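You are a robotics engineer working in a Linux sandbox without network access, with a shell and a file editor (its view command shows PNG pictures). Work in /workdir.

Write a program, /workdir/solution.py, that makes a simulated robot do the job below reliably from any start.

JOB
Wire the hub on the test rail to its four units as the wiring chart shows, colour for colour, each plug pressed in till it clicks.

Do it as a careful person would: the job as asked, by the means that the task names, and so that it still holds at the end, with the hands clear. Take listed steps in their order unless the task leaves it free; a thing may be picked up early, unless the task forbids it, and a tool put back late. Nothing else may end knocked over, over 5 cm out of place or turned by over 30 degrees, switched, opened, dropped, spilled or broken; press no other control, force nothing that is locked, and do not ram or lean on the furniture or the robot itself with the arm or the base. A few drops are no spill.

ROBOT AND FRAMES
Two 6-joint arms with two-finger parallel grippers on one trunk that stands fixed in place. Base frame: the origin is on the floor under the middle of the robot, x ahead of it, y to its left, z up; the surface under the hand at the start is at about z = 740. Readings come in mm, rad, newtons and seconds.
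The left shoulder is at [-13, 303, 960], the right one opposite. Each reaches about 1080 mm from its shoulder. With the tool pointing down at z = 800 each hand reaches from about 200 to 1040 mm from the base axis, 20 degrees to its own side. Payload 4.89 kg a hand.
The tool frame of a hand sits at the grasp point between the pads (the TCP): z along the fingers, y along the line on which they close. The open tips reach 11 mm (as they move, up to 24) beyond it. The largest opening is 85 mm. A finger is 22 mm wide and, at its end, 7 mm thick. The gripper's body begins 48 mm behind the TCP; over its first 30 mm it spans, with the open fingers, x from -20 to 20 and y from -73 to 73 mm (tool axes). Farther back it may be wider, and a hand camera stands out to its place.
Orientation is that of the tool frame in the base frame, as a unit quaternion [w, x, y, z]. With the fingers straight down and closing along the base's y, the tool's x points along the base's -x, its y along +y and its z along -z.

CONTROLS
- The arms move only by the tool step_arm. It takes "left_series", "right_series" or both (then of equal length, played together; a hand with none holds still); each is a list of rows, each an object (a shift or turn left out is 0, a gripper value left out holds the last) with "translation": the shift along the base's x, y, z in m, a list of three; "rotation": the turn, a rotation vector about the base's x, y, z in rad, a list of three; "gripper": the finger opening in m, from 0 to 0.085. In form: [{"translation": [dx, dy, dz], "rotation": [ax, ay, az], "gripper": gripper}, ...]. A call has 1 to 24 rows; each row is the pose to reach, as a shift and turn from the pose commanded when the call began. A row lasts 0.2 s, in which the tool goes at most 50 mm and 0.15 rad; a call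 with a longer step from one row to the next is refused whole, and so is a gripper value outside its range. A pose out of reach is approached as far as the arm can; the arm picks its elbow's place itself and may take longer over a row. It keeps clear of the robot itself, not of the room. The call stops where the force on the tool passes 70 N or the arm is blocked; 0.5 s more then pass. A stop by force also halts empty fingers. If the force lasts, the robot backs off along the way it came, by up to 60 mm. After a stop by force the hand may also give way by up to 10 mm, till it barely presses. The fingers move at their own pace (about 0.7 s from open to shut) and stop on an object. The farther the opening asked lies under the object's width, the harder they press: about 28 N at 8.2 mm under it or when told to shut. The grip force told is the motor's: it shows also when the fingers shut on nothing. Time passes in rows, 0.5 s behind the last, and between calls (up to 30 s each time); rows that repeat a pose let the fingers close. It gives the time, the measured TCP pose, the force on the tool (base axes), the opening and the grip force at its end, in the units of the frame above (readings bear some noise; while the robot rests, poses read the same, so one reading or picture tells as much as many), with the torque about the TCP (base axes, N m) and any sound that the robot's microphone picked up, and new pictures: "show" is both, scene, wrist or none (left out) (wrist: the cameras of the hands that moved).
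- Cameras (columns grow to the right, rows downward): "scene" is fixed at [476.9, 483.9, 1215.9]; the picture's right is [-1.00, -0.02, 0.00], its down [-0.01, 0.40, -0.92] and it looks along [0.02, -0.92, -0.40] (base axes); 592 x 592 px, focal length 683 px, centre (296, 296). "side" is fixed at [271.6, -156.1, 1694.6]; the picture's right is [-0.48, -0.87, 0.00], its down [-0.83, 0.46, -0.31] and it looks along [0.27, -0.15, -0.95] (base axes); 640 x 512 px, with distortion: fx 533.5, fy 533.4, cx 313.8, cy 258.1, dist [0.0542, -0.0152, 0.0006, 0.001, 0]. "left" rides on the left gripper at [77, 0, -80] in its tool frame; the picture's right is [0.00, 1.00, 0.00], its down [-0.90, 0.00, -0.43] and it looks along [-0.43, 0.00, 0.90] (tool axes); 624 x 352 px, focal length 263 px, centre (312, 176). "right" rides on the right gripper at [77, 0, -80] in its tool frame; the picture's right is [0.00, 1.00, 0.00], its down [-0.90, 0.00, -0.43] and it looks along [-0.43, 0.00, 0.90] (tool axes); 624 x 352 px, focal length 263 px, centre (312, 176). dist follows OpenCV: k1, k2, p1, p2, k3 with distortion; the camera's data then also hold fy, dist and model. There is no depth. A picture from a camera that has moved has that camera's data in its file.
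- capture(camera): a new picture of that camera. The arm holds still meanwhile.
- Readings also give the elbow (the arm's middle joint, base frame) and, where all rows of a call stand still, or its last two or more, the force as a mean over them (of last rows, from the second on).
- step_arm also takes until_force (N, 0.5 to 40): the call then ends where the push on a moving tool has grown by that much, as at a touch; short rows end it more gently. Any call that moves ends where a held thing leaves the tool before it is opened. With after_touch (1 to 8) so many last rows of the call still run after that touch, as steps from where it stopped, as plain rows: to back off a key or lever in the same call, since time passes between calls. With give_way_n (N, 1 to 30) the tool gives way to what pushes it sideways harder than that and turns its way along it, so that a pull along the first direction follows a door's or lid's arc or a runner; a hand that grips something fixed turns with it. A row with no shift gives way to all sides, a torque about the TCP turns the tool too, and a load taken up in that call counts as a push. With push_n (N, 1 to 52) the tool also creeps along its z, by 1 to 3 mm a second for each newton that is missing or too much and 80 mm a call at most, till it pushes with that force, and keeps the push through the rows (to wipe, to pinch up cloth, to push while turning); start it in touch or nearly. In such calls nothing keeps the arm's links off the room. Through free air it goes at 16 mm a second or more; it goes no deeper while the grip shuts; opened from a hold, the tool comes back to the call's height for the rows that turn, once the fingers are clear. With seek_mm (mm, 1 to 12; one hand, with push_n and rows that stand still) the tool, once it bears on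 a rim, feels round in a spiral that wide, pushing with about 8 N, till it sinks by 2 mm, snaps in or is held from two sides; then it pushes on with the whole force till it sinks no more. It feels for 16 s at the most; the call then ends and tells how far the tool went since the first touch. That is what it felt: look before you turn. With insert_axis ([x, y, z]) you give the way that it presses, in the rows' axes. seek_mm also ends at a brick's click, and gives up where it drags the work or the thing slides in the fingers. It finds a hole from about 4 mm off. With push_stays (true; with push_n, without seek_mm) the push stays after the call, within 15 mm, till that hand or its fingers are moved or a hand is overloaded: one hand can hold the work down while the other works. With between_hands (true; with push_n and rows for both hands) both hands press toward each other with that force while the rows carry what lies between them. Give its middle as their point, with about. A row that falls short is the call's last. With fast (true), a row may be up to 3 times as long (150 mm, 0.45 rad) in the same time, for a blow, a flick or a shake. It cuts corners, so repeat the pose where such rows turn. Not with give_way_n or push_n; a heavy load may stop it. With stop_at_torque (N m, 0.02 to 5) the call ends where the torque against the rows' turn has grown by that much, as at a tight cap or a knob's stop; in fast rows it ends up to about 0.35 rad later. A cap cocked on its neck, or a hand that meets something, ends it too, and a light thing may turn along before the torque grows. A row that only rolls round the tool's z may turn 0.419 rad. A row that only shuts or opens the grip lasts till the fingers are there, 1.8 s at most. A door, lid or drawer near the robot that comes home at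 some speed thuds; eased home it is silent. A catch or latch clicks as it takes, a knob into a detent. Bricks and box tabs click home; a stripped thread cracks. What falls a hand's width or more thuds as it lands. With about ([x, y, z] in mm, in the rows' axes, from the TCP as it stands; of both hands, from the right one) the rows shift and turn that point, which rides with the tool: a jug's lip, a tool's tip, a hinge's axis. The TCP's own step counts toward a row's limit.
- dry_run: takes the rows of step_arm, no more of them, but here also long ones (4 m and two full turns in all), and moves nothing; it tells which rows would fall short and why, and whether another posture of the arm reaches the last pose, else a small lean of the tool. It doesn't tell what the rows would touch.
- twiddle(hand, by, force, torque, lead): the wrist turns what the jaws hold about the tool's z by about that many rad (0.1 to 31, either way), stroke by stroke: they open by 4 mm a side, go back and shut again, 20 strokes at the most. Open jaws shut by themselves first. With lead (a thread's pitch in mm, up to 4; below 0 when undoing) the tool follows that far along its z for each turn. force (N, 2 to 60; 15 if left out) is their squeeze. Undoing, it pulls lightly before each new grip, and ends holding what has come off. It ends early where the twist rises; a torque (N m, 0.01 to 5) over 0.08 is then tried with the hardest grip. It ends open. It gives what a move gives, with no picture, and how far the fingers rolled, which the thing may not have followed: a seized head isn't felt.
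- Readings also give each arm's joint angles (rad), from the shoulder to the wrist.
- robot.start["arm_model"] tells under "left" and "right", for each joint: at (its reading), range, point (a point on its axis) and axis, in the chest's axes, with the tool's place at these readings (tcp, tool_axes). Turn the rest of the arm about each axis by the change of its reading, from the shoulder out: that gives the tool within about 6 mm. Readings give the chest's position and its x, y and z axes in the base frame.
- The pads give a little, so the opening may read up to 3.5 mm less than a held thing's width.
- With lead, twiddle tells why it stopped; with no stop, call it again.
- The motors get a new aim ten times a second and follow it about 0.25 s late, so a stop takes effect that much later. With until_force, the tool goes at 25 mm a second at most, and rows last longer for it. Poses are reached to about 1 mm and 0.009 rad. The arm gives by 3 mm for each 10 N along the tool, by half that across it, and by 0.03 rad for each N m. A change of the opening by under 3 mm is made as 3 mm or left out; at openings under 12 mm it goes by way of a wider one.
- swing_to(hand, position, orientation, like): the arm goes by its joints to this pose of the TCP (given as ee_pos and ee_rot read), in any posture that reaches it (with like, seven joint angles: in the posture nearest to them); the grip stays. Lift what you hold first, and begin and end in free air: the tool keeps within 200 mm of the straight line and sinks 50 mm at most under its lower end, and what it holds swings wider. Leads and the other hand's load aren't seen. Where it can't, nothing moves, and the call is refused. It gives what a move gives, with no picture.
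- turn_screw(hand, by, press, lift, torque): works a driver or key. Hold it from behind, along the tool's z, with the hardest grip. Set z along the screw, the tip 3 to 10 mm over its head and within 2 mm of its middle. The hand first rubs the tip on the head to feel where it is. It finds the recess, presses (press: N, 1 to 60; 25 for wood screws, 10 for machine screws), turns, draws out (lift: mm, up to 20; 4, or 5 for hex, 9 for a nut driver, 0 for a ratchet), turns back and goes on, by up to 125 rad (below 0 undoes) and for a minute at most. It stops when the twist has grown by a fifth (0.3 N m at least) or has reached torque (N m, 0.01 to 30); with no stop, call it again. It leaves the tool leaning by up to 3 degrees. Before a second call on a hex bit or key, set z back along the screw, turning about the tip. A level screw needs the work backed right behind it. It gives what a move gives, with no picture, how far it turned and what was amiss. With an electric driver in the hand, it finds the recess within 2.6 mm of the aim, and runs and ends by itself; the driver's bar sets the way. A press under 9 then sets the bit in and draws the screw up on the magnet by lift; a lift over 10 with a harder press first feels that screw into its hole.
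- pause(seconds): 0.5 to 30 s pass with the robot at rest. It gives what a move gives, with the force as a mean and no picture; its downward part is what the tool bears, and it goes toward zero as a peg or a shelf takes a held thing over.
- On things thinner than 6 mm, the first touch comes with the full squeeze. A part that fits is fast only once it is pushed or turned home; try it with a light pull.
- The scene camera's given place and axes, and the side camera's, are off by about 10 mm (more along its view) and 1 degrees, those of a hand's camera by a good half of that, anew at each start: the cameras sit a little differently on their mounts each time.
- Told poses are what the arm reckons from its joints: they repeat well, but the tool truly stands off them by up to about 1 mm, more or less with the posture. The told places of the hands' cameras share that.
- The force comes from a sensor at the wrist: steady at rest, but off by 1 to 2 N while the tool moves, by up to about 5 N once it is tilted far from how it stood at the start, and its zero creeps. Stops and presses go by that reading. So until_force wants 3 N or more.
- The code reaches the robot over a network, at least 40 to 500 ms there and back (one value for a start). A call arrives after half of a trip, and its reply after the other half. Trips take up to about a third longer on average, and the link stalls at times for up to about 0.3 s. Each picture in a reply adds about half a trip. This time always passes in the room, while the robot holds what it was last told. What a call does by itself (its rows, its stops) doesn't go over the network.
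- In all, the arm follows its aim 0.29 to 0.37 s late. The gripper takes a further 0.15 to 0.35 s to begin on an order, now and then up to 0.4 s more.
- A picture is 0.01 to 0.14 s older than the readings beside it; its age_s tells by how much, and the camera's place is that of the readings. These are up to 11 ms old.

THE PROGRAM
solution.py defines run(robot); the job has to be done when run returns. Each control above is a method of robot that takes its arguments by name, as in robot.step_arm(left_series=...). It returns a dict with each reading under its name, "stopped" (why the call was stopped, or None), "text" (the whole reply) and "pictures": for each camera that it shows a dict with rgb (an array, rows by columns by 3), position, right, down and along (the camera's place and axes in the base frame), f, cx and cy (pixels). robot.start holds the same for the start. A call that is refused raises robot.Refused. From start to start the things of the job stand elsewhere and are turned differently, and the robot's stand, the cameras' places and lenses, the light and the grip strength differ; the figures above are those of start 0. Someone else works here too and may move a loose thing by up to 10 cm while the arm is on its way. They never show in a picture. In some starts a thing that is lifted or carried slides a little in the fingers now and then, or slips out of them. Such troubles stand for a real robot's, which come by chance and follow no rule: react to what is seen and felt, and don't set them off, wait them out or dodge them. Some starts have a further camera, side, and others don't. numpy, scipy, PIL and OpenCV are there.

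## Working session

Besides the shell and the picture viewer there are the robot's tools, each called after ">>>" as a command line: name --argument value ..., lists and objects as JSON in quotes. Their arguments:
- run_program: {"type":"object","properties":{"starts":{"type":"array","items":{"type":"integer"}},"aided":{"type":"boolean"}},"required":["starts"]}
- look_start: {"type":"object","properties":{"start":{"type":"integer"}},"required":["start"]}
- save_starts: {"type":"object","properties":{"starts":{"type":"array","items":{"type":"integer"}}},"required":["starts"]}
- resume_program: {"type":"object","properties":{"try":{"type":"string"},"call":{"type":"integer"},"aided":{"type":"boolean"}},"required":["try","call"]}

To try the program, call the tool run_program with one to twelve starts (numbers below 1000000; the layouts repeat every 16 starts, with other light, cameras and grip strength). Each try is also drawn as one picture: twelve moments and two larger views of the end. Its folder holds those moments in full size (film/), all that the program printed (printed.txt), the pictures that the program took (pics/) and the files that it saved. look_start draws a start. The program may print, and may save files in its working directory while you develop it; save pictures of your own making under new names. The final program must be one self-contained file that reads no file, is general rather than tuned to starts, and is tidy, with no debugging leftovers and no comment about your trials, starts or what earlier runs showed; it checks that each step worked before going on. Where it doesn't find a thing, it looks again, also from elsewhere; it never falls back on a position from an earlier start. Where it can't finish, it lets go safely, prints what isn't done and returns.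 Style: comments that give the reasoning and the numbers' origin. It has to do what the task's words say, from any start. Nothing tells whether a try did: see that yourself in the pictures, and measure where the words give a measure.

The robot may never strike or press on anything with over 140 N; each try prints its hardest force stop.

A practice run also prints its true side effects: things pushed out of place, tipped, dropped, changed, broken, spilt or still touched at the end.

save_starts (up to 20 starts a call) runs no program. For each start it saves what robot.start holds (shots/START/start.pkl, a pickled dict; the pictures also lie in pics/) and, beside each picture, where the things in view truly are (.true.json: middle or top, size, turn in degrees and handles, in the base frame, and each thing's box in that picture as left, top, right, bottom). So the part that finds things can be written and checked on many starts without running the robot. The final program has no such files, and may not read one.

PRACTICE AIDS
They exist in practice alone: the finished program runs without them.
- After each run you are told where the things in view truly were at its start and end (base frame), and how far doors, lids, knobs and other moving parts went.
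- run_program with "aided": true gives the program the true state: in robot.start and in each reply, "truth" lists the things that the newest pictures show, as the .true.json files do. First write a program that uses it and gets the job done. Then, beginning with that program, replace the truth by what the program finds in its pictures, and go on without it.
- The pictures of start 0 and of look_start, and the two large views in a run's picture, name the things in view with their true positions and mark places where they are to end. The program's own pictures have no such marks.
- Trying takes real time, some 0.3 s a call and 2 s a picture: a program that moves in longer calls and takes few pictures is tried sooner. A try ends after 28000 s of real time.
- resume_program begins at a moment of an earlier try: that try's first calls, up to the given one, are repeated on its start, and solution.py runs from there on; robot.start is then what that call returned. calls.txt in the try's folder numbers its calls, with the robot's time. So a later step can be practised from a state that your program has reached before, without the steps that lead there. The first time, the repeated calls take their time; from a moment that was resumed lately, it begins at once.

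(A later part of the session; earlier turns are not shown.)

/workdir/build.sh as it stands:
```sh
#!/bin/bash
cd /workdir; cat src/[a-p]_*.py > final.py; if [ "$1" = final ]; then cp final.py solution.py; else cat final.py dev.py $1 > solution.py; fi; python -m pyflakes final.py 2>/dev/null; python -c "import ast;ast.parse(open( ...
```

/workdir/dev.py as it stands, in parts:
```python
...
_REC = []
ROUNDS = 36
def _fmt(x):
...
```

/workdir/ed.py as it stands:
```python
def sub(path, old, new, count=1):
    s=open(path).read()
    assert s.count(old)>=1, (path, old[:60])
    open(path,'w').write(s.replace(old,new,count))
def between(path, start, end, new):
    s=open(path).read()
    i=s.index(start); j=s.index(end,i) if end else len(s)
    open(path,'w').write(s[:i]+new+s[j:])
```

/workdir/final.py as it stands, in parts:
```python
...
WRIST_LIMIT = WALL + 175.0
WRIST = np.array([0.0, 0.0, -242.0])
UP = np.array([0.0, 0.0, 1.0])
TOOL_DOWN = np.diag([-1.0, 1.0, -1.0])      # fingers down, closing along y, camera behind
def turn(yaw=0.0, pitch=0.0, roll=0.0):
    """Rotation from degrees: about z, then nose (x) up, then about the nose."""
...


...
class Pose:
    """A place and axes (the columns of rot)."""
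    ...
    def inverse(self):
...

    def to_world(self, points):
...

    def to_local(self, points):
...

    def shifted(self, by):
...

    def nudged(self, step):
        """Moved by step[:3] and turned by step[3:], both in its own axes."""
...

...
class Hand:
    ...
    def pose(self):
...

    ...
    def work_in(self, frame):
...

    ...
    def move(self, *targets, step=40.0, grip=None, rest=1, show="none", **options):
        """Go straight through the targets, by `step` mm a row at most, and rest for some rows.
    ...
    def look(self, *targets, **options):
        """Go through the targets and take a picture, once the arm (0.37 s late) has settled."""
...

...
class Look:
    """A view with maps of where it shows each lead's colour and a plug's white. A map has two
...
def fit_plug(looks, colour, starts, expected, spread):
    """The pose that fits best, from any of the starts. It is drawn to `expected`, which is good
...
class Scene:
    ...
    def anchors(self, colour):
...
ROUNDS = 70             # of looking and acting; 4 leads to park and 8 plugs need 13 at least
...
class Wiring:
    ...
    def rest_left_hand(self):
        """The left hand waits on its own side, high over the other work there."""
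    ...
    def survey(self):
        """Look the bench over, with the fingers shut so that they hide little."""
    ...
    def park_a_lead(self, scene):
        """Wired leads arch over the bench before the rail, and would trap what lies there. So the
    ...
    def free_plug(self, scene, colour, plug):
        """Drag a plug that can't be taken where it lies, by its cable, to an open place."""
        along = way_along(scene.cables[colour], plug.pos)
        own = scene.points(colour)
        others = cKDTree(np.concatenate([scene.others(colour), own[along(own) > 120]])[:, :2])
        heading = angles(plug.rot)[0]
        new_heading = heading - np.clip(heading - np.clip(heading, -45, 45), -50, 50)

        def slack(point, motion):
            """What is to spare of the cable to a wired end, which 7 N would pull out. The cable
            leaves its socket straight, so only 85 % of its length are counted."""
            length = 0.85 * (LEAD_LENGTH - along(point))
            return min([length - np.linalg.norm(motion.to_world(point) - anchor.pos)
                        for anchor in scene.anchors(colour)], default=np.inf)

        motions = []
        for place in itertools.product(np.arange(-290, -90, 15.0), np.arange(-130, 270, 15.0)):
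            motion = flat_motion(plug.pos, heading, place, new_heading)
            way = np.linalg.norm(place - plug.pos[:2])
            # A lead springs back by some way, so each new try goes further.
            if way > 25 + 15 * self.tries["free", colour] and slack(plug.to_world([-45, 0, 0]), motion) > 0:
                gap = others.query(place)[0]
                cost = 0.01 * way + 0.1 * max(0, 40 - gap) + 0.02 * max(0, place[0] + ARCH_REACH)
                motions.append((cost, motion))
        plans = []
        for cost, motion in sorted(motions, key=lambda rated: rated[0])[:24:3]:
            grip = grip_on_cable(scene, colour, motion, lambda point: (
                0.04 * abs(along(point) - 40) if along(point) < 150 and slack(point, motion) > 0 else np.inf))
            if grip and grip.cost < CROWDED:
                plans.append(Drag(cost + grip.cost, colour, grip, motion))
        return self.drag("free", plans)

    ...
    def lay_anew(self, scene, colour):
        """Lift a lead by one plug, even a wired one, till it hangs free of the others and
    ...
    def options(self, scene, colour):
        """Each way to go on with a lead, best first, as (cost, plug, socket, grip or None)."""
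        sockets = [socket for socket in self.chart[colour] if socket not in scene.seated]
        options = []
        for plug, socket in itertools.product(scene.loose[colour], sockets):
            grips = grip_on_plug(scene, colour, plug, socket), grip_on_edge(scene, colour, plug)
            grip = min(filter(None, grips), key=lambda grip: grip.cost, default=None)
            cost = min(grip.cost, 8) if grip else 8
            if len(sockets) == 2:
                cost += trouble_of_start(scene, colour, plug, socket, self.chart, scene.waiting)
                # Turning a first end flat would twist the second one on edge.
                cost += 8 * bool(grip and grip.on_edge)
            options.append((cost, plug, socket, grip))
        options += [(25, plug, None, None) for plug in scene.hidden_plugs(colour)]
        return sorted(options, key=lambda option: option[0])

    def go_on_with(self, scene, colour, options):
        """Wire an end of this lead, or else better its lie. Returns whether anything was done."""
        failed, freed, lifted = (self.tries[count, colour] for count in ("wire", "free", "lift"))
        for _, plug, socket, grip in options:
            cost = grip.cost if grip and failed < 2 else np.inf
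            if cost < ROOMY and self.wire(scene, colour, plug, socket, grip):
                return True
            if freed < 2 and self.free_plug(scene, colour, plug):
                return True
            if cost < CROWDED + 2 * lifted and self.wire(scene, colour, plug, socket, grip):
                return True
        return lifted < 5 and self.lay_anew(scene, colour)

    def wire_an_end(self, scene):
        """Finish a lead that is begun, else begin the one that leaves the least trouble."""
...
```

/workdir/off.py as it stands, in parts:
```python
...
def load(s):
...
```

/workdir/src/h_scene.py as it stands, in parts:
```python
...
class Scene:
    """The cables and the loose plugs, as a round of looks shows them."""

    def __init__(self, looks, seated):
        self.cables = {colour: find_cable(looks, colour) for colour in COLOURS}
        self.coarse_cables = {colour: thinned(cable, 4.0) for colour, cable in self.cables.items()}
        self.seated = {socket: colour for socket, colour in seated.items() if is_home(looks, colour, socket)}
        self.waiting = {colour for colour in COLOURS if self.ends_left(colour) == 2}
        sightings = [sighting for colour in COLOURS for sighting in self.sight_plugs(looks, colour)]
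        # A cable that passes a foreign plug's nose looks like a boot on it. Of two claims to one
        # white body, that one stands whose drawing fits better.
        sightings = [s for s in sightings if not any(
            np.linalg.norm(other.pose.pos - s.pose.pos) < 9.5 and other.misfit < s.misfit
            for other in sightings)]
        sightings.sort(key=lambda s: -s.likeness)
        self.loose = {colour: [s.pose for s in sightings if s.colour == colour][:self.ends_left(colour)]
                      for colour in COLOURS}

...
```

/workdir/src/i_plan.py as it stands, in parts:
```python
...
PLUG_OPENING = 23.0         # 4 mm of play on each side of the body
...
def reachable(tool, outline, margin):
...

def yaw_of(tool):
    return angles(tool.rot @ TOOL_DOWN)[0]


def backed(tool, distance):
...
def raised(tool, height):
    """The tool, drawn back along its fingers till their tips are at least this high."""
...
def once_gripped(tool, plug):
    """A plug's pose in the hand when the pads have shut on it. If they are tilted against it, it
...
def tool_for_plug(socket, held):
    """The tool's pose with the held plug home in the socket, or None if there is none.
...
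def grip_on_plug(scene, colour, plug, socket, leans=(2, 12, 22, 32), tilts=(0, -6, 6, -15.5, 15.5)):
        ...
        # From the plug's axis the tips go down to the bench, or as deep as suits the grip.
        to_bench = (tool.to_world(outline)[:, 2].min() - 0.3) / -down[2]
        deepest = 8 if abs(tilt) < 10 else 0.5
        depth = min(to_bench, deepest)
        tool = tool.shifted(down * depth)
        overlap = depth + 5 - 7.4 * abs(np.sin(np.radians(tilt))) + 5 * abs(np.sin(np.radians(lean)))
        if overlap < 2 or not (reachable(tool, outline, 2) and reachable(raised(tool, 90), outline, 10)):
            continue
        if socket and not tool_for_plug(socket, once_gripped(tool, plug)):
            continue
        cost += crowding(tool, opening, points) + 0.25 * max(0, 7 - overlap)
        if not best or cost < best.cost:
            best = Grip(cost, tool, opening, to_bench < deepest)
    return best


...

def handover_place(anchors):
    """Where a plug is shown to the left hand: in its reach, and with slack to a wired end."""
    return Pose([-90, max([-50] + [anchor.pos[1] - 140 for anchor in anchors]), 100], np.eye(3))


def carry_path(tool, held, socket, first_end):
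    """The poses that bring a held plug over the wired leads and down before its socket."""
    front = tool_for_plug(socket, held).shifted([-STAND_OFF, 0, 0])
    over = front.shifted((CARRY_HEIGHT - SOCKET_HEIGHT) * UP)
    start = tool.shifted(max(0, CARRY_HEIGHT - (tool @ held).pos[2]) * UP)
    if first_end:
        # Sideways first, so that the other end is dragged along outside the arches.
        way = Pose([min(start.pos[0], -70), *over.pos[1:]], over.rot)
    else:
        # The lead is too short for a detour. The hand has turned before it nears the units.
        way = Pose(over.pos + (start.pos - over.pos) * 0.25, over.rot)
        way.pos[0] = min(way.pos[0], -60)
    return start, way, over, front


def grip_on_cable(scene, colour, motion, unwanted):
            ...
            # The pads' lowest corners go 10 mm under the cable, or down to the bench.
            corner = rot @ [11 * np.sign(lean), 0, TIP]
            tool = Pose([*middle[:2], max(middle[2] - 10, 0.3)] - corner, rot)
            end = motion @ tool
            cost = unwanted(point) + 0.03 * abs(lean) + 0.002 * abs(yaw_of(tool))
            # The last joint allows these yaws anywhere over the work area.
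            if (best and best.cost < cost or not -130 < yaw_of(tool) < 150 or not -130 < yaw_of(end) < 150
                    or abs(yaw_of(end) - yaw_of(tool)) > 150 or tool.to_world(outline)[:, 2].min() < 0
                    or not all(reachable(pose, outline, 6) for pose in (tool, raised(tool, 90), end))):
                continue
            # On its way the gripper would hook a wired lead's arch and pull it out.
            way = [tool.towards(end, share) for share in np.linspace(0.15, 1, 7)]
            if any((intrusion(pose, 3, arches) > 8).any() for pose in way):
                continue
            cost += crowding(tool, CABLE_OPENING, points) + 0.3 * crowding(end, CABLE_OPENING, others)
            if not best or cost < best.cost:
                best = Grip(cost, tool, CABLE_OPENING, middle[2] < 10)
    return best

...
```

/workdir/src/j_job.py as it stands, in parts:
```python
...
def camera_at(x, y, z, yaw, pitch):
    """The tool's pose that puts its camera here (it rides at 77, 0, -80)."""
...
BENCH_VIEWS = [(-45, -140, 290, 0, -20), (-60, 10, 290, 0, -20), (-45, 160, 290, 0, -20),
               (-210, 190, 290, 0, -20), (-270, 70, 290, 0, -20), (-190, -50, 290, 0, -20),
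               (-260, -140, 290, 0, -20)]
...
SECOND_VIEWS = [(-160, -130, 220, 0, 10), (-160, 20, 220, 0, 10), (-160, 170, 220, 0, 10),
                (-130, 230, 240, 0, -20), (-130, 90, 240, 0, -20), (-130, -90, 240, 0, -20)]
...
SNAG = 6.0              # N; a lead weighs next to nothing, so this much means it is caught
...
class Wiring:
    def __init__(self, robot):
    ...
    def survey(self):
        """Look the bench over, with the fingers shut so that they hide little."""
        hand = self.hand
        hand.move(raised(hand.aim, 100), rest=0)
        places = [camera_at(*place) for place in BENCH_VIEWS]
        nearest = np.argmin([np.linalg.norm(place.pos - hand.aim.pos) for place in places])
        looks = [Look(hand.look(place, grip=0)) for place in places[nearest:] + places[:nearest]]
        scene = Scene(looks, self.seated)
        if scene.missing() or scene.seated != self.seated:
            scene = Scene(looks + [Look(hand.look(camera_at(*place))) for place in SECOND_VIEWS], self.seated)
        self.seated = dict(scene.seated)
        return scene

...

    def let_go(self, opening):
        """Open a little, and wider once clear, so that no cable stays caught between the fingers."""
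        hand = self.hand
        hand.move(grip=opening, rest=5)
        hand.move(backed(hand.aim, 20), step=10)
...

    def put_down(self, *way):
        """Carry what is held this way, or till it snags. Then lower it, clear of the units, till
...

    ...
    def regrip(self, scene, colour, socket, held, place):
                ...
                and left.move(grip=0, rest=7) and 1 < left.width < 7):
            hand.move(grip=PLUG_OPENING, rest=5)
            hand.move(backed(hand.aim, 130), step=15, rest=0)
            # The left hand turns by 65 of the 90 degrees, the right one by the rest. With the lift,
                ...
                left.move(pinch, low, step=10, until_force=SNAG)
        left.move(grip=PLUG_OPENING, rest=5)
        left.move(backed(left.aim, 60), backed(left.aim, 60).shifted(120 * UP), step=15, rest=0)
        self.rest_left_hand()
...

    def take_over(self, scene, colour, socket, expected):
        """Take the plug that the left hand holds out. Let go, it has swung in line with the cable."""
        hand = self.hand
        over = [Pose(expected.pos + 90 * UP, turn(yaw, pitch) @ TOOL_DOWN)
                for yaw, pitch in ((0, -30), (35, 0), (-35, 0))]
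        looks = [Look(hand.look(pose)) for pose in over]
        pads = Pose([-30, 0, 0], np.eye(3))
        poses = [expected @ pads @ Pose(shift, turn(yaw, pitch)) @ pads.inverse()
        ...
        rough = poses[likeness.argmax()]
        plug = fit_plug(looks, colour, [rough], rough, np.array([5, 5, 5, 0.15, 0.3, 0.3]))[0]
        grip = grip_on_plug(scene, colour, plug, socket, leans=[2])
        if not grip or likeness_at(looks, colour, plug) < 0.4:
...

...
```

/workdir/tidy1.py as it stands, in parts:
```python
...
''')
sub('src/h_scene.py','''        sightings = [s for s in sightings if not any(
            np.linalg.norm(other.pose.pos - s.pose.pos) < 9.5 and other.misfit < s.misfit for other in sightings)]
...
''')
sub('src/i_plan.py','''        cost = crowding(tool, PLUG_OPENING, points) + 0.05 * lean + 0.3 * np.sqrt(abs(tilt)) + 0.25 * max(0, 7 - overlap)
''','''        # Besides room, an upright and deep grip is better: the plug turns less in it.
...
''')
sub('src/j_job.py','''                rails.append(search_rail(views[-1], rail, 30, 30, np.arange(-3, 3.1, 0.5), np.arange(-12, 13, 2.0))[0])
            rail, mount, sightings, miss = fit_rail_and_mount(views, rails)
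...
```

```bash
cd /workdir; cat > e40.py <<'EOF'
from ed import *
J='src/j_job.py'; I='src/i_plan.py'; H='src/h_scene.py'
between(I,'def handover_place','def carry_path','''def handover_place(anchors):
    """Where a plug is shown to the left hand: in its reach, with slack to a wired end, and turned
    so that the left wrist stays 150 mm off the right arm (the arms' model)."""
    return Pose([-85, max([-45] + [anchor.pos[1] - 140 for anchor in anchors]), 100], turn(-25, 0, -30))


''')
sub(I,'''def yaw_of(tool):''','''def folds_up(scene, tool):
    """Whether the arm would meet itself, here or as the tool is drawn back. Dry runs show that
    it does with the wrist under 350 mm from a point 127 mm to the right of the shoulder."""
    wrists = [pose.to_world(WRIST) for pose in (tool, raised(tool, 110))]
    return np.linalg.norm(scene.base.to_local(wrists)[:, :2] - [-13, -430], axis=1).min() < 350


def yaw_of(tool):''')
sub(I,'''        if socket and not tool_for_plug(socket, once_gripped(tool, plug)):
''','''        if folds_up(scene, tool) or socket and not tool_for_plug(socket, once_gripped(tool, plug)):
''')
sub(I,'''                    or not all(reachable(pose, outline, 6) for pose in (tool, raised(tool, 90), end))):
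''','''                    or not all(reachable(pose, outline, 6) for pose in (tool, raised(tool, 90), end))
                    or folds_up(scene, tool) or folds_up(scene, end)):
''')
sub(H,'''    def __init__(self, looks, seated):
''','''    def __init__(self, looks, seated, base):
        self.base = base        # the robot's, in the rail's frame
''')
sub(J,'''        scene = Scene(looks, self.seated)
''','''        scene = Scene(looks, self.seated, hand.frame.inverse())
''')
sub(J,'''            scene = Scene(looks + [Look(hand.look(camera_at(*place))) for place in SECOND_VIEWS], self.seated)
''','''            looks += [Look(hand.look(camera_at(*place))) for place in SECOND_VIEWS]
            scene = Scene(looks, self.seated, scene.base)
''')
between(J,'''            hand.move(grip=PLUG_OPENING, rest=5)
            hand.move(backed(hand.aim, 130)''','''        left.move(grip=PLUG_OPENING, rest=5)
''','''            self.let_go(PLUG_OPENING, 200)
            # The left hand turns by 40 of the 90 degrees, the right one by the rest. With the lift,
            # that keeps the left forearm's end 140 mm over the bench (the arm's model).
            turned = Pose(place.pos + 65 * UP, turn(roll=-70))
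            if left.move(turned @ place.inverse() @ pinch, until_force=SNAG):
                held = self.take_over(scene, colour, socket, Pose(turned.pos, turn(roll=20)))
            if not held:
                self.let_go(PLUG_OPENING, 240)
                hand.move(camera_at(*BENCH_VIEWS[0]))
                left.move(pinch, pinch.shifted([-50, 0, -55]), step=10, until_force=SNAG)
''')
between(J,'''        over = [Pose(expected.pos + 90 * UP''','''        pads = Pose''','''        # From the right, from above and from the left; from above alone its roll is ambiguous.
        looks = [Look(hand.look(backed(Pose(expected.pos, turn(yaw, pitch) @ TOOL_DOWN), 90)))
                 for yaw, pitch in ((90, 15), (0, -30), (-90, 0))]
''')
sub(J,'''        plug = fit_plug(looks, colour, [rough], rough, np.array([5, 5, 5, 0.15, 0.3, 0.3]))[0]
''','''        starts = [rough.nudged([0, 0, 0, roll, 0, 0]) for roll in (-0.6, 0, 0.6)]
        plug = fit_plug(looks, colour, starts, rough, np.array([5, 5, 5, 0.5, 0.3, 0.3]))[0]
''')
between(J,'''    def let_go(self, opening):''','''    def put_down''','''    def let_go(self, opening, height=110):
        """Open a little, and wider once clear, so that no cable stays caught between the fingers."""
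        hand = self.hand
        hand.move(grip=opening, rest=5)
        hand.move(backed(hand.aim, 20), step=10)
        hand.move(raised(hand.aim, 110), step=15, grip=50, rest=0)

''')
EOF
python e40.py; grep -n "def regrip" -A32 src/j_job.py
```

```text
349:    def regrip(self, scene, colour, socket, held, place):
350-        """The left hand holds the cable while the right one changes from the plug's wide faces to
351-        its narrow sides. Returns the plug's new pose in the hand, or None."""
352-        hand, left = self.hand, self.left
353-        lifted = hand.aim.shifted(CARRY_HEIGHT * UP)
354-        if not hand.move(lifted, place @ held.inverse(), step=10, until_force=SNAG):
355-            return None
356-        # From behind, 40 mm from the plug's middle, with the tips 12 mm past the cable.
357-        rot = turn(pitch=45) @ TOOL_DOWN
358-        pinch = place @ Pose([-40, 0, 0] + (12 - TIP) * rot[:, 2], rot)
359-        held = None
360-        if (left.move(backed(pinch, 100), grip=PLUG_OPENING, rest=0)
361-                and left.move(pinch, step=10, until_force=SNAG)
362-                and left.move(grip=0, rest=7) and 1 < left.width < 7):
363-            self.let_go(PLUG_OPENING, 200)
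364-            # The left hand turns by 40 of the 90 degrees, the right one by the rest. With the lift,
365-            # that keeps the left forearm's end 140 mm over the bench (the arm's model).
366-            turned = Pose(place.pos + 65 * UP, turn(roll=-70))
367-            if left.move(turned @ place.inverse() @ pinch, until_force=SNAG):
368-                held = self.take_over(scene, colour, socket, Pose(turned.pos, turn(roll=20)))
369-            if not held:
370-                self.let_go(PLUG_OPENING, 240)
371-                hand.move(camera_at(*BENCH_VIEWS[0]))
372-                left.move(pinch, pinch.shifted([-50, 0, -55]), step=10, until_force=SNAG)
373-        left.move(grip=PLUG_OPENING, rest=5)
374-        left.move(backed(left.aim, 60), backed(left.aim, 60).shifted(120 * UP), step=15, rest=0)
375-        self.rest_left_hand()
376-        return held
377-
378-    def take_over(self, scene, colour, socket, expected):
379-        """Take the plug that the left hand holds out. Let go, it has swung in line with the cable."""
380-        hand = self.hand
381-        # From the right, from above and from the left; from above alone its roll is ambiguous.
```

```bash
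cd /workdir; cat > e41.py <<'EOF'
from ed import *
J='src/j_job.py'; I='src/i_plan.py'; H='src/h_scene.py'
sub(J,'def let_go(self, opening, height=110):','def let_go(self, opening):')
sub(J,'self.let_go(PLUG_OPENING, 200)','self.withdraw(hand)')
sub(J,'self.let_go(PLUG_OPENING, 240)','self.withdraw(hand)')
sub(J,'''        left.move(grip=PLUG_OPENING, rest=5)
        left.move(backed(left.aim, 60), backed(left.aim, 60).shifted(120 * UP), step=15, rest=0)
        self.rest_left_hand()
        return held
''','''        self.withdraw(left)
        self.rest_left_hand()
        return held

    @staticmethod
    def withdraw(hand):
        """Open one hand and take it back and up, clear of what the other one holds."""
        hand.move(grip=PLUG_OPENING, rest=5)
        hand.move(backed(hand.aim, 45), backed(hand.aim, 45).shifted(100 * UP), step=15, rest=0)
''')
sub(J,'cost += 8 * bool(grip and grip.on_edge)','cost += 3 * bool(grip and grip.on_edge)')
sub(J,'''        new_heading = heading - np.clip(heading - np.clip(heading, -45, 45), -50, 50)
''','''        new_heading = heading - np.clip(heading - np.clip(heading, -45, 45), -50, 50)
        # A grip on a plug on edge has the wrist up to 205 mm beyond the nose, and a turn springs back.
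        right_end = WRIST_LIMIT + 25 - 205 * min(0, plug.rot[1, 0]) * (plug.rot[2, 2] < 0.6)
''')
sub(J,'''                motions.append((cost, motion))
''','''                motions.append((cost + 0.03 * max(0, right_end - place[1]), motion))
''')
sub(J,'''            if freed < 2 and self.free_plug(scene, colour, plug):
''','''            if freed < 2 and self.free_plug(scene, colour, plug):
''')
sub(J,'''        return lifted < 5 and self.lay_anew(scene, colour)
''','''        # Before a wired end is pulled out again, the other one gets three more tries.
        if scene.anchors(colour) and freed < 5 and options and self.free_plug(scene, colour, options[0][1]):
            return True
        return lifted < 5 and self.lay_anew(scene, colour)
''')
EOF
python e41.py; sed -i 's/^ROUNDS = 36/ROUNDS = 40/' dev.py; ./build.sh; awk 'length>110' final.py; grep -n "Scene(" *.py | grep -v "^solution\|^final\|^e4"
```

```text
ev.py:22:    return Scene([Look(view_rec(r)) for r in R[n:n+count]],seated_of(T)),T
t10.py:5:    sc=Scene([Look(view_of(r,rail,m)) for r in log[7:13]],{})
t21.py:12:    s=Scene([Look(view_rec(r)) for r in R[8:15]],{})
t21.py:17:s=Scene([Look(view_rec(r)) for r in R[72:79]],{'HUB 1':'green','COMPASS':'green','HUB 2':'red'})
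t23.py:3:s=Scene([Look(view_rec(r)) for r in R[72:79]],{'HUB 1':'green','COMPASS':'green','HUB 2':'red'})
t25.py:8:    R=recs(run); s=Scene([Look(view_rec(r)) for r in R[n:n+7]],{})
t40.py:20:        s=Scene([Look(v) for v in vs],{})
t41.py:8:    n=int(a.rstrip('+')); s=Scene([Look(view_rec(r)) for r in R[n:n+(13 if '+' in a else 7)]],ALL)
t45.py:3:    n=int(a.rstrip('+')); s=Scene([Look(view_rec(r)) for r in R[n:n+(13 if '+' in a else 7)]],ALL)
```

```bash
cd /workdir; cat > mkx.py <<'EOF'
# mkx.py ROUNDS RUN:CALL ... : writes x13.py that goes on from those survey calls (picked by the robot's time)
import sys,re,pickle
import numpy as np
tab=[]
for a in sys.argv[2:]:
    run,call=a.split(':'); L=open(f'runs/{run}/log.txt').read()
    t=float(re.search(rf'SURVEY call {call} looks \d+ t ([\d.]+)',L)[1])
    r=pickle.load(open(f'runs/{run}/rec.pkl','rb'))[-1]
    tab.append((t,r[2][0].tolist(),r[2][1].tolist(),np.array(r[3]).tolist()))
open('x13.py','w').write(f'''
_TAB={tab}
def _run(robot):
    t, pos, rot, mount = min(_TAB, key=lambda e: abs(e[0] - robot.start['time_s']))
    job = Wiring(robot); H = job.hand
    H.work_in(Pose(pos, rot)); job.left.work_in(Pose(pos, rot)); H.wrist_limit = WRIST_LIMIT; H.mount = np.array(mount)
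    job.chart = {{'red': ['RECEIVER', 'HUB 2'], 'yellow': ['AIRSPEED', 'HUB 3'], 'green': ['HUB 1', 'COMPASS'], 'blue': ['HUB 4', 'TELEMETRY']}}
    job.seated = {{s: c for c, ss in job.chart.items() for s in ss}}; job.lanes = {{}}
    for _ in range({sys.argv[1]}):
        scene = job.survey()
        if len(job.seated) == 8: break
        if not (job.park_a_lead(scene) or job.wire_an_end(scene)): job.tries = Counter()
''')
EOF
python mkx.py 6 039_start150:862 039_start198:514; ./build.sh x13.py
```

```text
(no output)
```

>>> resume_program --try "039_start198" --call 514 --aided true

```text
start 198: the program ran to its end; ended at 1636 s after 165 calls; force stops 0; side effects: none; picture: runs/041_start198/film.png
truly, at the start (base frame, mm): red signal lead middle [549.0, -304.0, 744.0]; red lead plug middle [640.0, -308.0, 745.0], turned -110.0 degrees; red lead plug middle [636.0, -357.0, 745.0], turned -111.0 degrees; yellow signal lead middle [497.0, -68.0, 743.0]; yellow lead plug middle [594.0, -61.0, 745.0], turned -100.0 degrees; yellow lead plug middle [585.0, -108.0, 745.0], turned -100.0 degrees; green signal lead middle [455.0, -440.0, 743.0]; green lead plug middle [535.0, -387.0, 745.0], turned -71.0 degrees; green lead plug middle [551.0, -432.0, 745.0], turned -71.0 degrees; blue signal lead middle [532.0, -246.0, 746.0]; blue lead plug middle [623.0, -235.0, 746.0], turned -93.0 degrees; blue lead plug middle [595.0, -187.0, 749.0], turned 172.0 degrees; tail servo middle [587.0, 78.0, 762.0], turned 0.0 degrees; tail servo middle [587.0, 130.0, 762.0], turned 0.0 degrees; servo arm middle [487.0, 181.0, 759.0], turned -90.0 degrees; thumb nut middle [487.0, 235.0, 764.0], turned -90.0 degrees
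truly, at the end (base frame, mm): red signal lead middle [615.0, -149.0, 774.0]; red lead plug middle [679.0, -253.0, 794.0], turned -91.0 degrees; red lead plug middle [679.0, -65.0, 794.0], turned -89.0 degrees; yellow signal lead middle [604.0, -219.0, 780.0]; yellow lead plug middle [679.0, -287.0, 794.0], turned -90.0 degrees; yellow lead plug middle [679.0, -145.0, 794.0], turned -88.0 degrees; green signal lead middle [598.0, -307.0, 772.0]; green lead plug middle [678.0, -220.0, 794.0], turned -85.0 degrees; green lead plug middle [679.0, -394.0, 794.0], turned -94.0 degrees; blue signal lead middle [598.0, -401.0, 775.0]; blue lead plug middle [679.0, -475.0, 794.0], turned 90.0 degrees; blue lead plug middle [679.0, -321.0, 794.0], turned -90.0 degrees; wiring chart middle [852.0, -311.0, 873.0], turned -93.0 degrees; servo arm middle [487.0, 289.0, 759.0], turned -90.0 degrees; thumb nut middle [487.0, 235.0, 764.0], turned -90.0 degrees; clamp bar middle [487.0, 385.0, 746.0], turned -90.0 degrees
```

```bash
cd /workdir; cut -c1-170 runs/041_start198/log.txt
```

```text
SURVEY call 14 looks 0 t 1274.80 cpu 7 seated 7 LOST 
   [b [<-91.0,-134.1,9.7|-63,-5,-38>]]
 >free_plug 14  blue <-91.0,-134.1,9.7|-63,-5,-38>
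 >drag 15 G(3.7 <-101.4,-34.4,50.6|-21,15,-0>)
    call 20 t 1292.60 <-101.5,-34.5,50.9|-21,15,-0> w 2.40 F [0.4, -0.5, 0.8]  
    call 21 t 1294.10 <-107.4,-34.5,57.4|-19,15,0> w 2.40 F [0.3, -0.1, 0.7]  3 : the force on the tool changed by as muc pop
SURVEY call 38 looks 13 t 1331.00 cpu 7 seated 6 LOST 
   [b [<-19.6,-61.8,7.6|-6,-9,-5> <-89.4,-133.7,9.0|-62,-3,-84>]]
 >drag 39 G(4.9 <-157.5,-8.8,26.3|-74,15,-0>)
    call 45 t 1350.40 <-157.0,-8.9,26.1|-74,15,-0> w 2.90 F [0.0, -0.6, 0.8]  
SURVEY call 58 looks 26 t 1381.30 cpu 2 seated 6  
   [b [<-169.8,-38.4,5.0|-3,-0,0> <-190.2,-75.9,7.8|-34,-0,90>]]
 >wire 58  blue <-169.8,-38.4,5.0|-3,-0,0> TELEMETRY G(2.4 <-176.9,-31.5,28.7|-2,2,-16>)
    call 66 t 1398.50 <-175.3,-32.3,27.0|-2,2,-15> w 16.10 F [0.4, 0.2, 2.9]  
  =pick_plug 66 <-6.4,0.4,23.0|0,-2,-12>
  =carry 68 True
  =line_up 69 [<-5.6,0.4,22.8|0,-5,-12> <-15.4,-200.6,76.4|1,5,-13>]
  =press 82 CLICK -5.7:5 -5.5:8 -5.3:10 -3.6:11 -3.0:14 -2.9:16 -2.0:21 1.2:16 yz [0.4, -0.0] [-0.0, 1.1] w 15.60
SURVEY call 93 looks 35 t 1460.20 cpu 3 seated 7  
   [b [<-30.8,-130.1,5.0|50,-0,0>]]
 >free_plug 93  blue <-30.8,-130.1,5.0|50,-0,0>
 >drag 94 G(4.4 <-81.0,-180.0,28.0|32,-15,0>)
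    call 99 t 1475.50 <-81.0,-179.8,27.3|32,-15,0> w 2.40 F [-0.2, -0.0, 0.5]  
SURVEY call 112 looks 42 t 1504.10 cpu 2 seated 7  
   [b [<-143.9,-111.5,8.3|72,-4,90>]]
 >wire 112  blue <-143.9,-111.5,8.3|72,-4,90> HUB 4 G(3.0 <-145.0,-99.9,29.2|63,-38,-15> EDGE)
    call 120 t 1522.60 <-144.8,-99.8,27.9|63,-38,-15> w 10.00 F [0.3, 0.3, 2.4]  
  =pick_plug 120 <-3.3,1.9,19.1|-180,-34,-104>
 >regrip 120  blue HUB 4 <-3.3,0.0,19.1|0,34,0> <-85.0,-45.0,100.0|-25,-0,-30>
    call L 124 t 1541.80 <-127.4,-20.7,107.2|1,38,-39> w 2.90 F [-0.5, -1.7, 2.9]  
 >take_over 127  blue HUB 4 <-85.0,-45.0,165.0|0,-0,20>
    call 138 t 1578.20 <-91.7,-53.6,185.5|22,4,25> w 15.60 F [-1.1, -0.3, 0.3]  
  =pick_plug 138 <-6.7,0.4,24.1|-0,-2,-12>
 <take_over <-6.7,0.4,24.1|-0,-2,-12>
 <regrip <-6.7,0.4,24.1|-0,-2,-12>
  =carry 142 True
  =line_up 143 [<-6.1,0.3,24.1|0,-2,-12> <-14.8,-46.5,77.9|0,2,-12>]
  =press 154 CLICK -7.1:3 -6.5:5 -6.1:8 -4.9:9 -4.1:12 -2.2:14 -0.5:9 yz [0.2, 0.5] [0.3, -0.1] w 15.10
SURVEY call 165 looks 55 t 1635.40 cpu 1 seated 8  
  
END real 214.81 MB 379 grip [33.60]
```

```bash
cd /workdir; ./build.sh
```

```text
(no output)
```

>>> run_program --starts '[118,134,150,166,182,198,102,6]' --aided true

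```text
start 118: the program ran to its end; ended at 1970 s after 781 calls; force stops 0; side effects: none; picture: runs/042_start118/film.png
truly, at the start (base frame, mm): red signal lead middle [549.0, -304.0, 744.0]; red lead plug middle [640.0, -308.0, 745.0], turned -110.0 degrees; red lead plug middle [636.0, -357.0, 745.0], turned -111.0 degrees; yellow signal lead middle [497.0, -68.0, 743.0]; yellow lead plug middle [594.0, -61.0, 745.0], turned -100.0 degrees; yellow lead plug middle [585.0, -108.0, 745.0], turned -100.0 degrees; green signal lead middle [455.0, -440.0, 743.0]; green lead plug middle [535.0, -387.0, 745.0], turned -71.0 degrees; green lead plug middle [551.0, -432.0, 745.0], turned -71.0 degrees; blue signal lead middle [532.0, -246.0, 746.0]; blue lead plug middle [623.0, -235.0, 746.0], turned -93.0 degrees; blue lead plug middle [595.0, -187.0, 749.0], turned 172.0 degrees; tail servo middle [587.0, 78.0, 762.0], turned 0.0 degrees; tail servo middle [587.0, 130.0, 762.0], turned 0.0 degrees; servo arm middle [487.0, 181.0, 759.0], turned -90.0 degrees; thumb nut middle [487.0, 235.0, 764.0], turned -90.0 degrees
truly, at the end (base frame, mm): red signal lead middle [604.0, -154.0, 773.0]; red lead plug middle [679.0, -253.0, 794.0], turned -92.0 degrees; red lead plug middle [679.0, -65.0, 794.0], turned -89.0 degrees; yellow signal lead middle [605.0, -217.0, 784.0]; yellow lead plug middle [679.0, -286.0, 794.0], turned -93.0 degrees; yellow lead plug middle [679.0, -145.0, 794.0], turned -89.0 degrees; green signal lead middle [596.0, -307.0, 779.0]; green lead plug middle [679.0, -219.0, 794.0], turned -89.0 degrees; green lead plug middle [679.0, -395.0, 794.0], turned -91.0 degrees; blue signal lead middle [592.0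, -397.0, 782.0]; blue lead plug middle [679.0, -321.0, 795.0], turned -89.0 degrees; blue lead plug middle [678.0, -475.0, 794.0], turned 88.0 degrees; wiring chart middle [852.0, -311.0, 873.0], turned -93.0 degrees; servo arm middle [487.0, 289.0, 759.0], turned -90.0 degrees; thumb nut middle [487.0, 235.0, 764.0], turned -90.0 degrees; clamp bar middle [487.0, 385.0, 746.0], turned -90.0 degrees

start 134: the program ran to its end; ended at 994 s after 413 calls; force stops 0; side effects: none; picture: runs/042_start134/film.png
truly, at the start (base frame, mm): red signal lead middle [549.0, -304.0, 744.0]; red lead plug middle [640.0, -308.0, 745.0], turned -110.0 degrees; red lead plug middle [636.0, -357.0, 745.0], turned -111.0 degrees; yellow signal lead middle [497.0, -68.0, 743.0]; yellow lead plug middle [594.0, -61.0, 745.0], turned -100.0 degrees; yellow lead plug middle [585.0, -108.0, 745.0], turned -100.0 degrees; green signal lead middle [455.0, -440.0, 743.0]; green lead plug middle [535.0, -387.0, 745.0], turned -71.0 degrees; green lead plug middle [551.0, -432.0, 745.0], turned -71.0 degrees; blue signal lead middle [532.0, -246.0, 746.0]; blue lead plug middle [623.0, -235.0, 746.0], turned -93.0 degrees; blue lead plug middle [595.0, -187.0, 749.0], turned 172.0 degrees; tail servo middle [587.0, 78.0, 762.0], turned 0.0 degrees; tail servo middle [587.0, 130.0, 762.0], turned 0.0 degrees; servo arm middle [487.0, 181.0, 759.0], turned -90.0 degrees; thumb nut middle [487.0, 235.0, 764.0], turned -90.0 degrees
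truly, at the end (base frame, mm): red signal lead middle [605.0, -149.0, 772.0]; red lead plug middle [678.0, -252.0, 793.0], turned -95.0 degrees; red lead plug middle [679.0, -65.0, 794.0], turned -89.0 degrees; yellow signal lead middle [605.0, -216.0, 783.0]; yellow lead plug middle [678.0, -286.0, 794.0], turned -95.0 degrees; yellow lead plug middle [679.0, -145.0, 794.0], turned -89.0 degrees; green signal lead middle [597.0, -306.0, 778.0]; green lead plug middle [679.0, -219.0, 794.0], turned -89.0 degrees; green lead plug middle [679.0, -394.0, 794.0], turned -93.0 degrees; blue signal lead middle [509.0, -325.0, 761.0]; blue lead plug middle [540.0, -226.0, 748.0], turned -27.0 degrees; blue lead plug middle [599.0, -297.0, 747.0], turned 121.0 degrees; wiring chart middle [852.0, -311.0, 873.0], turned -93.0 degrees; tail servo middle [587.0, 78.0, 762.0], turned 0.0 degrees
Not done: the left arm could not make room - still empty: HUB 4, TELEMETRY

start 150: the program ran to its end; ended at 1658 s after 639 calls; force stops 0; side effects: none; picture: runs/042_start150/film.png
truly, at the start (base frame, mm): red signal lead middle [549.0, -304.0, 744.0]; red lead plug middle [640.0, -308.0, 745.0], turned -110.0 degrees; red lead plug middle [636.0, -357.0, 745.0], turned -111.0 degrees; yellow signal lead middle [497.0, -68.0, 743.0]; yellow lead plug middle [594.0, -61.0, 745.0], turned -100.0 degrees; yellow lead plug middle [585.0, -108.0, 745.0], turned -100.0 degrees; green signal lead middle [455.0, -440.0, 743.0]; green lead plug middle [535.0, -387.0, 745.0], turned -71.0 degrees; green lead plug middle [551.0, -432.0, 745.0], turned -71.0 degrees; blue signal lead middle [532.0, -246.0, 746.0]; blue lead plug middle [623.0, -235.0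, 746.0], turned -93.0 degrees; blue lead plug middle [595.0, -187.0, 749.0], turned 172.0 degrees; tail servo middle [587.0, 78.0, 762.0], turned 0.0 degrees; tail servo middle [587.0, 130.0, 762.0], turned 0.0 degrees; servo arm middle [487.0, 181.0, 759.0], turned -90.0 degrees; thumb nut middle [487.0, 235.0, 764.0], turned -90.0 degrees
truly, at the end (base frame, mm): red signal lead middle [605.0, -154.0, 772.0]; red lead plug middle [679.0, -253.0, 794.0], turned -91.0 degrees; red lead plug middle [679.0, -65.0, 794.0], turned -86.0 degrees; yellow signal lead middle [604.0, -214.0, 781.0]; yellow lead plug middle [678.0, -285.0, 794.0], turned -96.0 degrees; yellow lead plug middle [679.0, -145.0, 794.0], turned -89.0 degrees; green signal lead middle [600.0, -309.0, 769.0]; green lead plug middle [678.0, -220.0, 794.0], turned -85.0 degrees; green lead plug middle [679.0, -395.0, 793.0], turned -91.0 degrees; blue signal lead middle [587.0, -300.0, 762.0]; blue lead plug middle [558.0, -328.0, 753.0], turned -16.0 degrees; blue lead plug middle [637.0, -337.0, 749.0], turned 106.0 degrees; wiring chart middle [852.0, -311.0, 873.0], turned -93.0 degrees; servo arm middle [487.0, 289.0, 759.0], turned -90.0 degrees; thumb nut middle [487.0, 235.0, 764.0], turned -90.0 degrees; clamp bar middle [487.0, 385.0, 746.0], turned -90.0 degrees
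Not done: no way was found to go on - still empty: HUB 4, TELEMETRY

start 166: the program ran to its end; ended at 920 s after 377 calls; force stops 0; side effects: none; picture: runs/042_start166/film.png
truly, at the start (base frame, mm): red signal lead middle [549.0, -304.0, 744.0]; red lead plug middle [640.0, -308.0, 745.0], turned -110.0 degrees; red lead plug middle [636.0, -357.0, 745.0], turned -111.0 degrees; yellow signal lead middle [497.0, -68.0, 743.0]; yellow lead plug middle [594.0, -61.0, 745.0], turned -100.0 degrees; yellow lead plug middle [585.0, -108.0, 745.0], turned -100.0 degrees; green signal lead middle [455.0, -440.0, 743.0]; green lead plug middle [535.0, -387.0, 745.0], turned -71.0 degrees; green lead plug middle [551.0, -432.0, 745.0], turned -71.0 degrees; blue signal lead middle [532.0, -246.0, 746.0]; blue lead plug middle [623.0, -235.0, 746.0], turned -93.0 degrees; blue lead plug middle [595.0, -187.0, 749.0], turned 172.0 degrees; tail servo middle [587.0, 78.0, 762.0], turned 0.0 degrees; tail servo middle [587.0, 130.0, 762.0], turned 0.0 degrees; servo arm middle [487.0, 181.0, 759.0], turned -90.0 degrees; thumb nut middle [487.0, 235.0, 764.0], turned -90.0 degrees
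truly, at the end (base frame, mm): red signal lead middle [604.0, -153.0, 772.0]; red lead plug middle [679.0, -252.0, 794.0], turned -92.0 degrees; red lead plug middle [679.0, -65.0, 794.0], turned -89.0 degrees; yellow signal lead middle [607.0, -218.0, 778.0]; yellow lead plug middle [679.0, -287.0, 794.0], turned -92.0 degrees; yellow lead plug middle [679.0, -145.0, 794.0], turned -89.0 degrees; green signal lead middle [597.0, -307.0, 779.0]; green lead plug middle [679.0, -219.0, 794.0], turned -89.0 degrees; green lead plug middle [679.0, -395.0, 794.0], turned -91.0 degrees; blue signal lead middle [516.0, -329.0, 760.0]; blue lead plug middle [545.0, -229.0, 749.0], turned -26.0 degrees; blue lead plug middle [606.0, -296.0, 747.0], turned 123.0 degrees; wiring chart middle [852.0, -311.0, 873.0], turned -93.0 degrees; tail servo middle [587.0, 78.0, 762.0], turned 0.0 degrees
Not done: the left arm could not make room - still empty: HUB 4, TELEMETRY

start 182: the program ran to its end; ended at 951 s after 400 calls; force stops 0; side effects: none; picture: runs/042_start182/film.png
truly, at the start (base frame, mm): red signal lead middle [549.0, -304.0, 744.0]; red lead plug middle [640.0, -308.0, 745.0], turned -110.0 degrees; red lead plug middle [636.0, -357.0, 745.0], turned -111.0 degrees; yellow signal lead middle [497.0, -68.0, 743.0]; yellow lead plug middle [594.0, -61.0, 745.0], turned -100.0 degrees; yellow lead plug middle [585.0, -108.0, 745.0], turned -100.0 degrees; green signal lead middle [455.0, -440.0, 743.0]; green lead plug middle [535.0, -387.0, 745.0], turned -71.0 degrees; green lead plug middle [551.0, -432.0, 745.0], turned -71.0 degrees; blue signal lead middle [532.0, -246.0, 746.0]; blue lead plug middle [623.0, -235.0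, 746.0], turned -93.0 degrees; blue lead plug middle [595.0, -187.0, 749.0], turned 172.0 degrees; tail servo middle [587.0, 78.0, 762.0], turned 0.0 degrees; tail servo middle [587.0, 130.0, 762.0], turned 0.0 degrees; servo arm middle [487.0, 181.0, 759.0], turned -90.0 degrees; thumb nut middle [487.0, 235.0, 764.0], turned -90.0 degrees
truly, at the end (base frame, mm): red signal lead middle [606.0, -147.0, 771.0]; red lead plug middle [678.0, -252.0, 793.0], turned -95.0 degrees; red lead plug middle [679.0, -65.0, 794.0], turned -89.0 degrees; yellow signal lead middle [606.0, -218.0, 783.0]; yellow lead plug middle [679.0, -286.0, 794.0], turned -91.0 degrees; yellow lead plug middle [679.0, -145.0, 794.0], turned -89.0 degrees; green signal lead middle [597.0, -307.0, 779.0]; green lead plug middle [679.0, -219.0, 794.0], turned -89.0 degrees; green lead plug middle [679.0, -394.0, 794.0], turned -92.0 degrees; blue signal lead middle [512.0, -329.0, 761.0]; blue lead plug middle [543.0, -230.0, 747.0], turned -12.0 degrees; blue lead plug middle [597.0, -293.0, 748.0], turned 126.0 degrees; wiring chart middle [852.0, -311.0, 873.0], turned -93.0 degrees; tail servo middle [587.0, 78.0, 762.0], turned 0.0 degrees
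Not done: the left arm could not make room - still empty: HUB 4, TELEMETRY

start 198: the program ran to its end; ended at 2524 s after 1020 calls; force stops 0; side effects: none; picture: runs/042_start198/film.png
truly, at the start (base frame, mm): red signal lead middle [549.0, -304.0, 744.0]; red lead plug middle [640.0, -308.0, 745.0], turned -110.0 degrees; red lead plug middle [636.0, -357.0, 745.0], turned -111.0 degrees; yellow signal lead middle [497.0, -68.0, 743.0]; yellow lead plug middle [594.0, -61.0, 745.0], turned -100.0 degrees; yellow lead plug middle [585.0, -108.0, 745.0], turned -100.0 degrees; green signal lead middle [455.0, -440.0, 743.0]; green lead plug middle [535.0, -387.0, 745.0], turned -71.0 degrees; green lead plug middle [551.0, -432.0, 745.0], turned -71.0 degrees; blue signal lead middle [532.0, -246.0, 746.0]; blue lead plug middle [623.0, -235.0, 746.0], turned -93.0 degrees; blue lead plug middle [595.0, -187.0, 749.0], turned 172.0 degrees; tail servo middle [587.0, 78.0, 762.0], turned 0.0 degrees; tail servo middle [587.0, 130.0, 762.0], turned 0.0 degrees; servo arm middle [487.0, 181.0, 759.0], turned -90.0 degrees; thumb nut middle [487.0, 235.0, 764.0], turned -90.0 degrees
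truly, at the end (base frame, mm): red signal lead middle [632.0, -159.0, 815.0]; red lead plug middle [679.0, -65.0, 794.0], turned 89.0 degrees; red lead plug middle [679.0, -253.0, 794.0], turned -90.0 degrees; yellow signal lead middle [607.0, -218.0, 778.0]; yellow lead plug middle [679.0, -287.0, 794.0], turned -90.0 degrees; yellow lead plug middle [679.0, -145.0, 794.0], turned -90.0 degrees; green signal lead middle [595.0, -309.0, 781.0]; green lead plug middle [678.0, -220.0, 794.0], turned -85.0 degrees; green lead plug middle [679.0, -395.0, 794.0], turned -90.0 degrees; blue signal lead middle [544.0, -460.0, 763.0]; blue lead plug middle [679.0, -475.0, 794.0], turned 90.0 degrees; blue lead plug middle [450.0, -351.0, 748.0], turned 32.0 degrees; wiring chart middle [852.0, -311.0, 873.0], turned -93.0 degrees; servo arm middle [487.0, 289.0, 759.0], turned -90.0 degrees; thumb nut middle [487.0, 235.0, 764.0], turned -90.0 degrees; clamp bar middle [487.0, 385.0, 746.0], turned -90.0 degrees
Not done: no way was found to go on - still empty: HUB 4

start 102: the program ran to its end; ended at 1156 s after 428 calls; force stops 0; side effects: none; picture: runs/042_start102/film.png
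truly, at the start (base frame, mm): red signal lead middle [549.0, -304.0, 744.0]; red lead plug middle [640.0, -308.0, 745.0], turned -110.0 degrees; red lead plug middle [636.0, -357.0, 745.0], turned -111.0 degrees; yellow signal lead middle [497.0, -68.0, 743.0]; yellow lead plug middle [594.0, -61.0, 745.0], turned -100.0 degrees; yellow lead plug middle [585.0, -108.0, 745.0], turned -100.0 degrees; green signal lead middle [455.0, -440.0, 743.0]; green lead plug middle [535.0, -387.0, 745.0], turned -71.0 degrees; green lead plug middle [551.0, -432.0, 745.0], turned -71.0 degrees; blue signal lead middle [532.0, -246.0, 746.0]; blue lead plug middle [623.0, -235.0, 746.0], turned -93.0 degrees; blue lead plug middle [595.0, -187.0, 749.0], turned 172.0 degrees; tail servo middle [587.0, 78.0, 762.0], turned 0.0 degrees; tail servo middle [587.0, 130.0, 762.0], turned 0.0 degrees; servo arm middle [487.0, 181.0, 759.0], turned -90.0 degrees; thumb nut middle [487.0, 235.0, 764.0], turned -90.0 degrees
truly, at the end (base frame, mm): red signal lead middle [605.0, -150.0, 775.0]; red lead plug middle [677.0, -251.0, 794.0], turned -100.0 degrees; red lead plug middle [679.0, -65.0, 794.0], turned -90.0 degrees; yellow signal lead middle [610.0, -219.0, 774.0]; yellow lead plug middle [679.0, -287.0, 794.0], turned -91.0 degrees; yellow lead plug middle [679.0, -145.0, 794.0], turned -89.0 degrees; green signal lead middle [596.0, -308.0, 782.0]; green lead plug middle [679.0, -219.0, 794.0], turned -88.0 degrees; green lead plug middle [679.0, -395.0, 795.0], turned -91.0 degrees; blue signal lead middle [526.0, -301.0, 762.0]; blue lead plug middle [563.0, -202.0, 747.0], turned -63.0 degrees; blue lead plug middle [616.0, -286.0, 749.0], turned 111.0 degrees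; wiring chart middle [852.0, -311.0, 873.0], turned -93.0 degrees; tail servo middle [587.0, 78.0, 762.0], turned 0.0 degrees
Not done: the left arm could not make room - still empty: HUB 4, TELEMETRY

start 6: the program ran to its end; ended at 3206 s after 1306 calls; force stops 0; side effects: none; picture: runs/042_start6/film.png
truly, at the start (base frame, mm): red signal lead middle [549.0, -304.0, 744.0]; red lead plug middle [640.0, -308.0, 745.0], turned -110.0 degrees; red lead plug middle [636.0, -357.0, 745.0], turned -111.0 degrees; yellow signal lead middle [497.0, -68.0, 743.0]; yellow lead plug middle [594.0, -61.0, 745.0], turned -100.0 degrees; yellow lead plug middle [585.0, -108.0, 745.0], turned -100.0 degrees; green signal lead middle [455.0, -440.0, 743.0]; green lead plug middle [535.0, -387.0, 745.0], turned -71.0 degrees; green lead plug middle [551.0, -432.0, 745.0], turned -71.0 degrees; blue signal lead middle [532.0, -246.0, 746.0]; blue lead plug middle [623.0, -235.0, 746.0], turned -93.0 degrees; blue lead plug middle [595.0, -187.0, 749.0], turned 172.0 degrees; tail servo middle [587.0, 78.0, 762.0], turned 0.0 degrees; tail servo middle [587.0, 130.0, 762.0], turned 0.0 degrees; servo arm middle [487.0, 181.0, 759.0], turned -90.0 degrees; thumb nut middle [487.0, 235.0, 764.0], turned -90.0 degrees
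truly, at the end (base frame, mm): red signal lead middle [547.0, -126.0, 773.0]; red lead plug middle [444.0, -244.0, 749.0], turned -22.0 degrees; red lead plug middle [678.0, -65.0, 794.0], turned 90.0 degrees; yellow signal lead middle [602.0, -214.0, 774.0]; yellow lead plug middle [679.0, -286.0, 794.0], turned -93.0 degrees; yellow lead plug middle [678.0, -146.0, 794.0], turned -85.0 degrees; green signal lead middle [596.0, -309.0, 784.0]; green lead plug middle [679.0, -219.0, 794.0], turned -90.0 degrees; green lead plug middle [679.0, -395.0, 794.0], turned -90.0 degrees; blue signal lead middle [457.0, -199.0, 764.0]; blue lead plug middle [482.0, -254.0, 748.0], turned -129.0 degrees; blue lead plug middle [512.0, -173.0, 749.0], turned 20.0 degrees; tail servo middle [587.0, 78.0, 762.0], turned 0.0 degrees; tail servo middle [587.0, 130.0, 762.0], turned 0.0 degrees; wiring chart middle [852.0, -311.0, 873.0], turned -93.0 degrees; servo arm middle [487.0, 181.0, 759.0], turned -90.0 degrees
Not done: no way was found to go on - still empty: HUB 2, HUB 4, TELEMETRY
```

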